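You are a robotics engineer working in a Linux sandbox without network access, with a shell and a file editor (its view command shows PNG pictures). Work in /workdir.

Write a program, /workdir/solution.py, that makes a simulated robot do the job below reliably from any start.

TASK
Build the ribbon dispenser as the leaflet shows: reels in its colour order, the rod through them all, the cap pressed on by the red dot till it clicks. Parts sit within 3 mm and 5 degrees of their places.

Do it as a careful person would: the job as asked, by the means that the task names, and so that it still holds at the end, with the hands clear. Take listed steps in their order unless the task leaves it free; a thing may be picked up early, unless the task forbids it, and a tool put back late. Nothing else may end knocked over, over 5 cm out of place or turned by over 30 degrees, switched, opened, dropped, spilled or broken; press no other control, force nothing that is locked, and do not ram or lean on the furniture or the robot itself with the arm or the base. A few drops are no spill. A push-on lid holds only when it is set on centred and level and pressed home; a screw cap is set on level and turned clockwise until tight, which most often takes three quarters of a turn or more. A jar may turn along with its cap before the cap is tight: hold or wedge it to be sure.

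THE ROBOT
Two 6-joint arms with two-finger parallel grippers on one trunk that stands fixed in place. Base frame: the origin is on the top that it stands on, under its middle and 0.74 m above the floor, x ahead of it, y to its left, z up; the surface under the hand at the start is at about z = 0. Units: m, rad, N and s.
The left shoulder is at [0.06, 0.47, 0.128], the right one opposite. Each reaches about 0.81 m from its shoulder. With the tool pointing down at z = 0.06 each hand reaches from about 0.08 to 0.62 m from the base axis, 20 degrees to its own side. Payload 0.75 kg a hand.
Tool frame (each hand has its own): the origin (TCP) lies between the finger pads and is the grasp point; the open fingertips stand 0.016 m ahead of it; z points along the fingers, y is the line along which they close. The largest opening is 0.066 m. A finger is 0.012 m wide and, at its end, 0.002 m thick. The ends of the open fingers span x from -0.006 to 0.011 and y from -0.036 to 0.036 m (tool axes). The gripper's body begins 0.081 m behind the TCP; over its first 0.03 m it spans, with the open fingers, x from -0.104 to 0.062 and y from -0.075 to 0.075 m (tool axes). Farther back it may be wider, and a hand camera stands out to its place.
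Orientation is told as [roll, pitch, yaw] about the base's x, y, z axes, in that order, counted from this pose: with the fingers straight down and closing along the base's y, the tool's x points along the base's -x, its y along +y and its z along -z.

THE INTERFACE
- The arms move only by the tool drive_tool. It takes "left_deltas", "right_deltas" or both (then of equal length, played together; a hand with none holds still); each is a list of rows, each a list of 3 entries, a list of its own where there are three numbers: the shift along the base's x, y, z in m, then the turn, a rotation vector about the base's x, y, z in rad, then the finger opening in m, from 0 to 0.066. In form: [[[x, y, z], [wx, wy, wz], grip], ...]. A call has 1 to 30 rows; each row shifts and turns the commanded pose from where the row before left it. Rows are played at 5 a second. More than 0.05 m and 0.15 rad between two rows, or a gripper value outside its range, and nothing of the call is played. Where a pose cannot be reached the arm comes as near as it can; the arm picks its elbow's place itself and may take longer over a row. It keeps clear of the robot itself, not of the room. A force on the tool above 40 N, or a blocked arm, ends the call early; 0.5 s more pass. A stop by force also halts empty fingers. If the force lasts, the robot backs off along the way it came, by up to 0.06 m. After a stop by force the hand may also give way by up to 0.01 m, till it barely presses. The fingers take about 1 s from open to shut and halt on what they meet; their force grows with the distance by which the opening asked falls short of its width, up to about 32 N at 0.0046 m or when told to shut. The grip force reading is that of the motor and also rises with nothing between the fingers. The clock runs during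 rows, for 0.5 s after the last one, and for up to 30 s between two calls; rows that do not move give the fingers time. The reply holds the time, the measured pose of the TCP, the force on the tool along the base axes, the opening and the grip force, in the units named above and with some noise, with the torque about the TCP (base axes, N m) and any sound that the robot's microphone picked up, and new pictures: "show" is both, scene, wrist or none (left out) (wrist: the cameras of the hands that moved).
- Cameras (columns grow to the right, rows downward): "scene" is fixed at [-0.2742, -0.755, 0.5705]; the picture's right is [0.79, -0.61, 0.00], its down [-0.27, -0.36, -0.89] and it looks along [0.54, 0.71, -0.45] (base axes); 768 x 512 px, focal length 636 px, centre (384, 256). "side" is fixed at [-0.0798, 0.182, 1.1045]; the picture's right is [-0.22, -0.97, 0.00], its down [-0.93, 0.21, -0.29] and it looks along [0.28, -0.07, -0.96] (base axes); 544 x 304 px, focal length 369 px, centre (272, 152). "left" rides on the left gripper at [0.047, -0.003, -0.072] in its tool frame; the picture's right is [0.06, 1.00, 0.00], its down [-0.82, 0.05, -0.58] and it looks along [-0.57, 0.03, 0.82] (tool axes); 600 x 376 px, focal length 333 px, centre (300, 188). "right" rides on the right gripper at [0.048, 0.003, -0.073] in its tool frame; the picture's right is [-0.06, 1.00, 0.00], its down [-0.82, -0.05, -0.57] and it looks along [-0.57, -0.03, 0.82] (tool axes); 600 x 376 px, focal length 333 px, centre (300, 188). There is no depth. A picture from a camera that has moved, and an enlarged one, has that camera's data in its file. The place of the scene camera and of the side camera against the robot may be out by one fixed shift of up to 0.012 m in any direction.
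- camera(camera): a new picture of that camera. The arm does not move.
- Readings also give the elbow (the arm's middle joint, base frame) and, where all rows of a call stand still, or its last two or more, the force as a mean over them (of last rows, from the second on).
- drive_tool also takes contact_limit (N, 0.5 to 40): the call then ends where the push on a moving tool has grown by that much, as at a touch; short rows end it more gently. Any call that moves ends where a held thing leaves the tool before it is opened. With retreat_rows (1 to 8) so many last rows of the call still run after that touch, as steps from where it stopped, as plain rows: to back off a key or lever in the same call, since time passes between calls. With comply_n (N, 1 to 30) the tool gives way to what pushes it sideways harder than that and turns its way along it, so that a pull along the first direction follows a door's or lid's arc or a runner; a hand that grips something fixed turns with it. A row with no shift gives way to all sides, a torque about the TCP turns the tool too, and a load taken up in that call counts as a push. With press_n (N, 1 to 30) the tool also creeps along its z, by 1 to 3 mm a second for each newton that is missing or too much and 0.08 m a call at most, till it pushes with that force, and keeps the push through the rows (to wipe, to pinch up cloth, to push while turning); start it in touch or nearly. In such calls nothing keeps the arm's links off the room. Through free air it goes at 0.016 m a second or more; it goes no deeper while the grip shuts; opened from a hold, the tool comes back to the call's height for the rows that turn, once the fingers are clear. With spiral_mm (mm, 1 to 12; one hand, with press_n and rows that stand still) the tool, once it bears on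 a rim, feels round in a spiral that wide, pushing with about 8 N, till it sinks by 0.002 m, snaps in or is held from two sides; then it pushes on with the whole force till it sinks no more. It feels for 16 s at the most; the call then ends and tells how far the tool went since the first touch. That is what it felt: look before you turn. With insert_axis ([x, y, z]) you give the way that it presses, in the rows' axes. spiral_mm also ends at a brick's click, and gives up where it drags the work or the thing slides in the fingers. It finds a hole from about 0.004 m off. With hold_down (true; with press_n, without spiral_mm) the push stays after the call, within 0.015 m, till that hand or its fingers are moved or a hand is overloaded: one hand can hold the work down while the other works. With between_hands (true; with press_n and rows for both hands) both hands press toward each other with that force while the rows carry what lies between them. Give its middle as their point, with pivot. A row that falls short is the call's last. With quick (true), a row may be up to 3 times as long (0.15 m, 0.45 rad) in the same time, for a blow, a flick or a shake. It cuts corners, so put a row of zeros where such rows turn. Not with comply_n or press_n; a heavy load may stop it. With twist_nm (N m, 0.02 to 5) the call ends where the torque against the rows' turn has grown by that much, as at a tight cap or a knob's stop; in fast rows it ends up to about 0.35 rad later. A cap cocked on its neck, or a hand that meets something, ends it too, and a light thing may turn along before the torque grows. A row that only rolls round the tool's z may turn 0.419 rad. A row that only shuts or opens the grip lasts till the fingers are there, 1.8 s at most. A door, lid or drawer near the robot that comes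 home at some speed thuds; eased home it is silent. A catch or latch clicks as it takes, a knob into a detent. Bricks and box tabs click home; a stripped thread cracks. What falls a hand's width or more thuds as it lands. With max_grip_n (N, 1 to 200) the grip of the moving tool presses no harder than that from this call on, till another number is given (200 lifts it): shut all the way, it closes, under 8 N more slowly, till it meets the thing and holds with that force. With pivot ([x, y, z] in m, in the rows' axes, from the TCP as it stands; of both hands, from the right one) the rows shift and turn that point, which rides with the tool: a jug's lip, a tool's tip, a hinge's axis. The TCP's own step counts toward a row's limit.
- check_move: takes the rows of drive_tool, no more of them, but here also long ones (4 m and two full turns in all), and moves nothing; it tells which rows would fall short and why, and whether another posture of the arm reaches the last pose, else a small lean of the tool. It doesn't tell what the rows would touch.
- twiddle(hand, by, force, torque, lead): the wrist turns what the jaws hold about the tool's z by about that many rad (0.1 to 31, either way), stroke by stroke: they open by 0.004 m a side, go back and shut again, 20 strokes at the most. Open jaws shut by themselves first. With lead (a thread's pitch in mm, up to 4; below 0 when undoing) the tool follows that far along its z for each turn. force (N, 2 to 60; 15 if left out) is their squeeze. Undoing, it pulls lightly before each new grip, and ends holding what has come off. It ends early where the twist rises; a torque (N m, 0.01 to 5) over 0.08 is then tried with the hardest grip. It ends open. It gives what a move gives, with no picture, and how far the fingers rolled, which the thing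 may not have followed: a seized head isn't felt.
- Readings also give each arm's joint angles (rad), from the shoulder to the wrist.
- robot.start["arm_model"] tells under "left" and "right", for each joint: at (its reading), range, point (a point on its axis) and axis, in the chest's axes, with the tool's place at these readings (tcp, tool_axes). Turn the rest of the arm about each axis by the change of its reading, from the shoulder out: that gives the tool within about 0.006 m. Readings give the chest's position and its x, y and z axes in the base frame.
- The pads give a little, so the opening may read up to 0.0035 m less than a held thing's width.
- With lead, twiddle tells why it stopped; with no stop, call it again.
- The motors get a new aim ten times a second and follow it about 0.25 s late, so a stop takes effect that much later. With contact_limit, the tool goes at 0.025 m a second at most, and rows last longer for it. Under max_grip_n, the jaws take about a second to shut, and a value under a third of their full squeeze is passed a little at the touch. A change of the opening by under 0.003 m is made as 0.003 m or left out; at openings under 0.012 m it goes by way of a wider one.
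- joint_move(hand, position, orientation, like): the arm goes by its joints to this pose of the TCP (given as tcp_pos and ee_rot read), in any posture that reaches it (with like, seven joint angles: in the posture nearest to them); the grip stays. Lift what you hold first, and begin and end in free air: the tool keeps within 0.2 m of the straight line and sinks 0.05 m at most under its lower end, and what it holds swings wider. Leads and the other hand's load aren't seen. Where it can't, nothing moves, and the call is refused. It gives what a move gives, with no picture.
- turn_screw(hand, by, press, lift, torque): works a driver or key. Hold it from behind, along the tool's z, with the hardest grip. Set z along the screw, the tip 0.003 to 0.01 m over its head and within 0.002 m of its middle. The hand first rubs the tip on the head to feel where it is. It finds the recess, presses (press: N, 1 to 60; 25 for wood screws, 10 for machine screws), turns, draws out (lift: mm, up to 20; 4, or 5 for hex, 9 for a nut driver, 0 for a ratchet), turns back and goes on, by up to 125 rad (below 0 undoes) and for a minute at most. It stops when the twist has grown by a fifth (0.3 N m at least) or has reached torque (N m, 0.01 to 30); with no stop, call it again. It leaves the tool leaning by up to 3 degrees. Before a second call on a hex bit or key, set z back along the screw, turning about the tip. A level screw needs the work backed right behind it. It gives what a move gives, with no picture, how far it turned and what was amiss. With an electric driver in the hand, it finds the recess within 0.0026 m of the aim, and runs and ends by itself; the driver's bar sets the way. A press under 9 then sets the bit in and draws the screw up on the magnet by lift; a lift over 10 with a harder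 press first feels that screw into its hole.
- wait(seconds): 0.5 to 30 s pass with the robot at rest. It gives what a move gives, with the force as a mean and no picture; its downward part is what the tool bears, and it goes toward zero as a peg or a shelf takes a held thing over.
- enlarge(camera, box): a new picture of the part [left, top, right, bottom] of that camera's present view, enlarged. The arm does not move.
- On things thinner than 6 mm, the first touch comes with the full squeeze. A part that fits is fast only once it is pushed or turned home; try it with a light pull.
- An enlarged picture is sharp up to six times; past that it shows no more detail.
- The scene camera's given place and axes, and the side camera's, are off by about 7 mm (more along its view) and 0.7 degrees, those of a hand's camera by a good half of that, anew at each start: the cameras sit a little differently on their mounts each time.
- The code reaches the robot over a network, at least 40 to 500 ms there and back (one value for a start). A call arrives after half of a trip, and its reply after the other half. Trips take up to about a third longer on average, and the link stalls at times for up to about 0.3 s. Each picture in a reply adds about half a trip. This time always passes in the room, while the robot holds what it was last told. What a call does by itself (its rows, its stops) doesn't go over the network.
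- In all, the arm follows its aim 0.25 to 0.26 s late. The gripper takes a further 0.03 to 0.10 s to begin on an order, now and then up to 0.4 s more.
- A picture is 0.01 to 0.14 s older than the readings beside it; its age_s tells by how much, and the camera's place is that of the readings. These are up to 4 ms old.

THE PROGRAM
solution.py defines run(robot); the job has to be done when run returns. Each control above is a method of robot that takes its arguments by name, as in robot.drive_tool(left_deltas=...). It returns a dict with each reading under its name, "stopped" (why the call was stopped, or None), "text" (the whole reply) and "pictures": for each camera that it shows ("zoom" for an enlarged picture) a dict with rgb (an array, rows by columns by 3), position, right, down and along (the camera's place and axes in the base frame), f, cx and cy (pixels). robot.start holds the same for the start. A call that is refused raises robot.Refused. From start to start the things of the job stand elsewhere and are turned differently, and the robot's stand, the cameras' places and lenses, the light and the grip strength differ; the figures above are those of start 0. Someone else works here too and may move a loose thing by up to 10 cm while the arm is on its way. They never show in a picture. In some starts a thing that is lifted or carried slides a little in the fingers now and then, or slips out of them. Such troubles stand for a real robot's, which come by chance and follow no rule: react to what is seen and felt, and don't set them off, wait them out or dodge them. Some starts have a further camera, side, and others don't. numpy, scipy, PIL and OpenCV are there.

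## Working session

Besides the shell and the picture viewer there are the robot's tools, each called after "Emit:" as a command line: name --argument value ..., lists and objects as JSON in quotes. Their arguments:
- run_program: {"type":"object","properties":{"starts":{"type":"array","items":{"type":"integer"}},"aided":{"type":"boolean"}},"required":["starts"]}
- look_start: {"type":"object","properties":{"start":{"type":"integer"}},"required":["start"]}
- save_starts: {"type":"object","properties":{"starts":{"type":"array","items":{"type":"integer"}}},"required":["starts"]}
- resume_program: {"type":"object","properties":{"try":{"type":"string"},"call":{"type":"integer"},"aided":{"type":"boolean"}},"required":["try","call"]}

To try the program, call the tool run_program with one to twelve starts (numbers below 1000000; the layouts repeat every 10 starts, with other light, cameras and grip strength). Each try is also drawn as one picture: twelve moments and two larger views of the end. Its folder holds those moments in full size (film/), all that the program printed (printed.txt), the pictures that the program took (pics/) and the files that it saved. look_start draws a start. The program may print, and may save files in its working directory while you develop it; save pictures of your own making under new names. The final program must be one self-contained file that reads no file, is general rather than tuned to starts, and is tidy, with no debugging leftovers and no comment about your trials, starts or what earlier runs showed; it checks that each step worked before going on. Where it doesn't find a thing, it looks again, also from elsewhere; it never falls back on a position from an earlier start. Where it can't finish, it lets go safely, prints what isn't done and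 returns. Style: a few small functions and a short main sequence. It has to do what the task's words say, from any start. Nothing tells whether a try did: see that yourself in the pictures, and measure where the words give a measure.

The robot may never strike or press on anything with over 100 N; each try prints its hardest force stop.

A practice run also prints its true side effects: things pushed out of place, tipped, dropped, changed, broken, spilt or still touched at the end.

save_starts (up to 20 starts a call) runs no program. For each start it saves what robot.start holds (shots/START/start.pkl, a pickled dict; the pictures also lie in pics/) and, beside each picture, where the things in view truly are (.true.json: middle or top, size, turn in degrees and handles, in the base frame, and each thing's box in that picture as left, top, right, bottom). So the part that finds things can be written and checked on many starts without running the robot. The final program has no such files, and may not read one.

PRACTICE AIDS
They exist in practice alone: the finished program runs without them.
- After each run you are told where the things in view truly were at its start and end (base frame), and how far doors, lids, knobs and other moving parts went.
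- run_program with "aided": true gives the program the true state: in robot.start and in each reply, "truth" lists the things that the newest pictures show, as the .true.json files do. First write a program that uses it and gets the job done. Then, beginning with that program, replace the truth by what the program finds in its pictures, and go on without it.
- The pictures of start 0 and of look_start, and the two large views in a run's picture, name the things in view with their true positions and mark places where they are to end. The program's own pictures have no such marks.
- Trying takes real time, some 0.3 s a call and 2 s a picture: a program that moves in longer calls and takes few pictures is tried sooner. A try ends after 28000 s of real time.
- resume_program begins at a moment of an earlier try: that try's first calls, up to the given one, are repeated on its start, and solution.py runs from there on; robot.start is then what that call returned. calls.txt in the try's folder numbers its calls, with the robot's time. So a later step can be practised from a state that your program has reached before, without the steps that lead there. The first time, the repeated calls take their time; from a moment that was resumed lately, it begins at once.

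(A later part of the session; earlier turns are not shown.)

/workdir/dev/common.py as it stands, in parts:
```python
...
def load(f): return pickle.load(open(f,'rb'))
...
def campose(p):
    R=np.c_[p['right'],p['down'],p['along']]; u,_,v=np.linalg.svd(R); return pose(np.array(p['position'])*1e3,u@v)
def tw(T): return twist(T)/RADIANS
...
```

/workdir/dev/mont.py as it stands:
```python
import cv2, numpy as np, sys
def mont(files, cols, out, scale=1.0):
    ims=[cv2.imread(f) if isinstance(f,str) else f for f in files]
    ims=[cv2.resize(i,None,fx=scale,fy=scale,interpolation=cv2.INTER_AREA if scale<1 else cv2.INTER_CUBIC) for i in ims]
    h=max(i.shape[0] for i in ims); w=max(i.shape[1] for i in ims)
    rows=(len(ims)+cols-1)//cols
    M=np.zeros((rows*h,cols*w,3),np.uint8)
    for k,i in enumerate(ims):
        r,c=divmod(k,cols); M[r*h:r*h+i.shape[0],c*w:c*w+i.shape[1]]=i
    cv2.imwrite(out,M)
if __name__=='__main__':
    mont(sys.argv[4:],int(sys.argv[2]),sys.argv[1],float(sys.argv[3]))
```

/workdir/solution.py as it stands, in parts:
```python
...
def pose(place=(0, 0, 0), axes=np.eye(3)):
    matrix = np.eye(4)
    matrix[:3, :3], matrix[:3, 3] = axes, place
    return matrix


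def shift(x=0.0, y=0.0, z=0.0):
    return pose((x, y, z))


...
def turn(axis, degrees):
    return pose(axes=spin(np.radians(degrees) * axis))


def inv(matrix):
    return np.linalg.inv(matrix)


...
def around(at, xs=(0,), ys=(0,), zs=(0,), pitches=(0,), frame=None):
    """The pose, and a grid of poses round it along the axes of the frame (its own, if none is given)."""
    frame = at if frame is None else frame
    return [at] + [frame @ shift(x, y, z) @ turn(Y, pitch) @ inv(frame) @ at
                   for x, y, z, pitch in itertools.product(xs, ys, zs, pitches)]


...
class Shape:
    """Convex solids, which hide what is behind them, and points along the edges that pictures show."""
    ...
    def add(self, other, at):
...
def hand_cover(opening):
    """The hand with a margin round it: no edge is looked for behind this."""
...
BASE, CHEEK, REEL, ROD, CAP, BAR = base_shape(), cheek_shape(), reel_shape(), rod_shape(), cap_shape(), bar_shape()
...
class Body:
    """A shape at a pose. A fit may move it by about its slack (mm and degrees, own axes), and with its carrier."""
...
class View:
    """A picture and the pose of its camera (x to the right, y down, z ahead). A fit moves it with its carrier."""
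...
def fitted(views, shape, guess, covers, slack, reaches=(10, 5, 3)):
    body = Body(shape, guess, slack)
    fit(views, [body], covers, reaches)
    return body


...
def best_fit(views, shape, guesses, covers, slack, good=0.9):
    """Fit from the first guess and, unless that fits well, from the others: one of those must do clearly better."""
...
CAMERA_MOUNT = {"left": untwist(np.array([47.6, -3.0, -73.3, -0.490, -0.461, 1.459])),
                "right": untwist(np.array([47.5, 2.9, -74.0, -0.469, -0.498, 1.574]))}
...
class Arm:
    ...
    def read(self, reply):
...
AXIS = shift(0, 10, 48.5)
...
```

View /tmp/m.png

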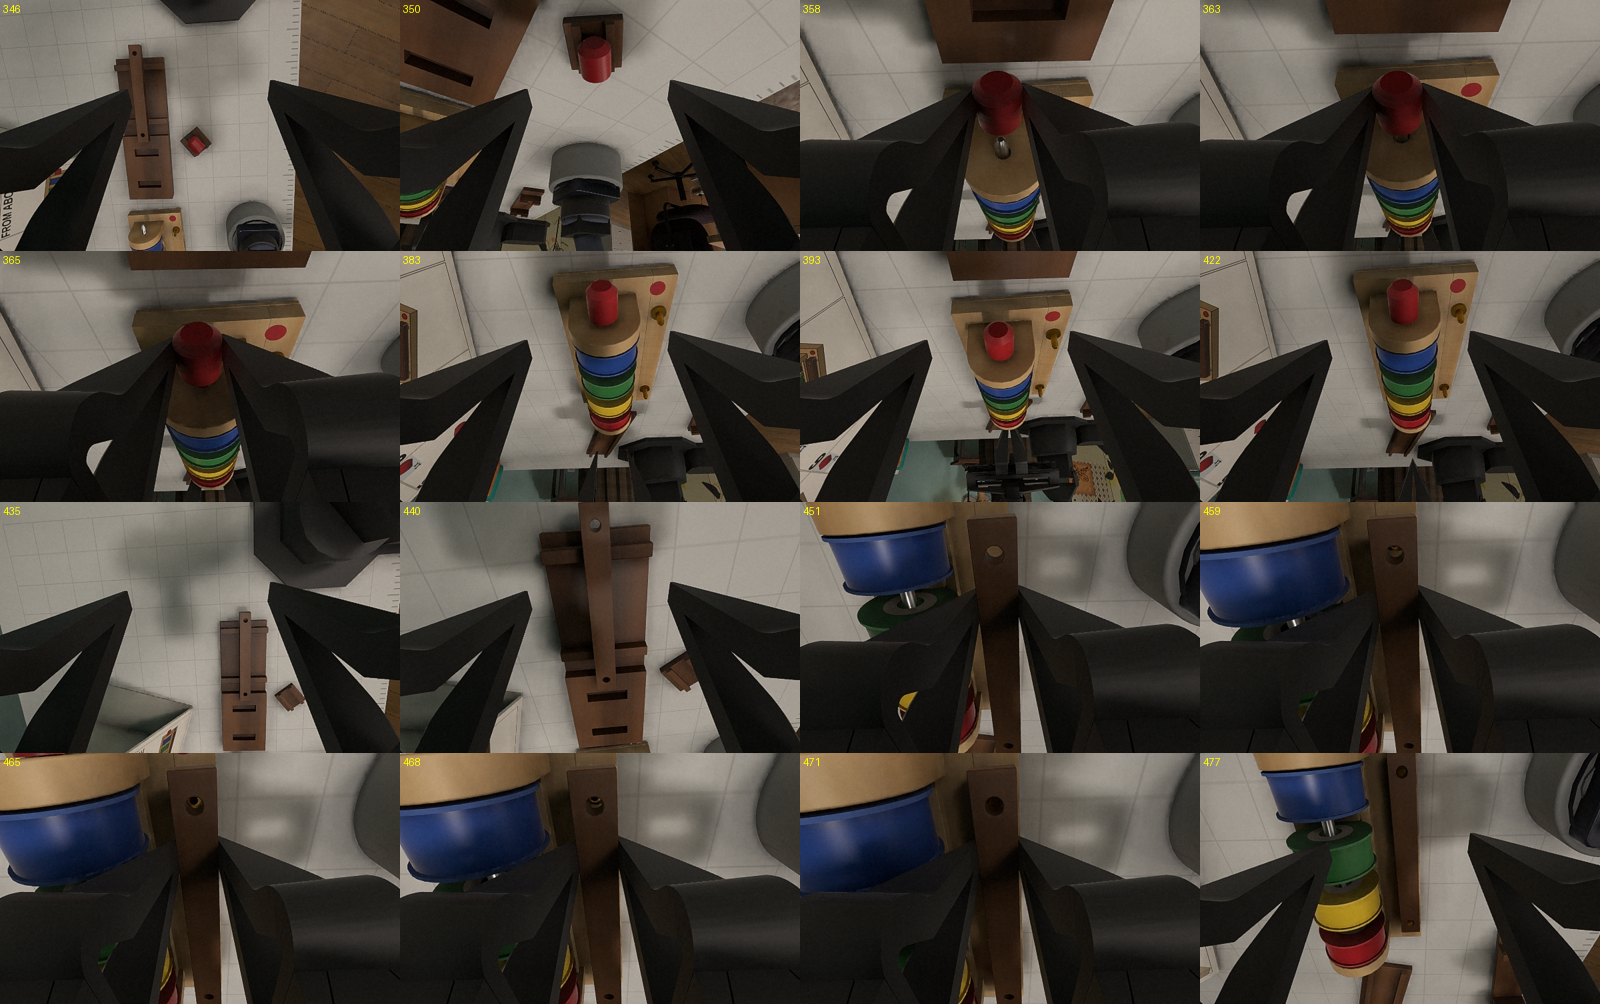

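```bash
cd /workdir; cat > dev/t_capaxis.py <<'E'
exec(open('/workdir/dev/common.py').read())
import json
from PIL import Image
f='/workdir/runs/067_start13676/pics/422_right.png'
p=json.load(open(f[:-3]+'json')); p['rgb']=np.array(Image.open(f).convert('RGB'))
view=View(p,campose(p)); at=campose(p)@inv(CAMERA_MOUNT['right']); covers=[Body(hand_cover(66),at)]
whole=Shape().add(BASE,pose()).add(CHEEK,AXIS@shift(80)).add(CHEEK,AXIS@shift(-80))
for x in (-60,-20,20,60): whole.add(REEL,AXIS@shift(x))
g=shift(181,58,0)@turn(Z,-88)
b=best_fit([view],whole,around(g,range(-24,25,8),range(-24,25,8),(-12,0,12)),covers+[],(10,10,10,4,4,4),good=0.99)
b=fitted([view],whole,b.pose,covers,(10,10,10,4,4,4))
print('base',round(b.match,2),round(b.seen))
seat=b.pose@AXIS@shift(99)
for y0 in (-7,0,7):
    c=fitted([view],CAP,seat@turn(Z,y0),covers+[b],(3,3,1,1,3,10),(10,5,3,3))
    print('from yaw',y0,round(c.match,2),tw(inv(seat)@c.pose))
E
python3 dev/t_capaxis.py; cmp solution.py runs/067_start13676/solution.py && echo "solution.py is the tested one"
```

```text
base 0.95 931
from yaw -7 0.91 [ 0.68  0.43  0.19 -0.09  0.03 -0.13]
from yaw 0 0.91 [ 0.72  0.4   0.25 -0.12  0.05  0.02]
from yaw 7 0.91 [ 0.56  0.48  0.03 -0.03  0.1  -0.21]
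solution.py is the tested one
```

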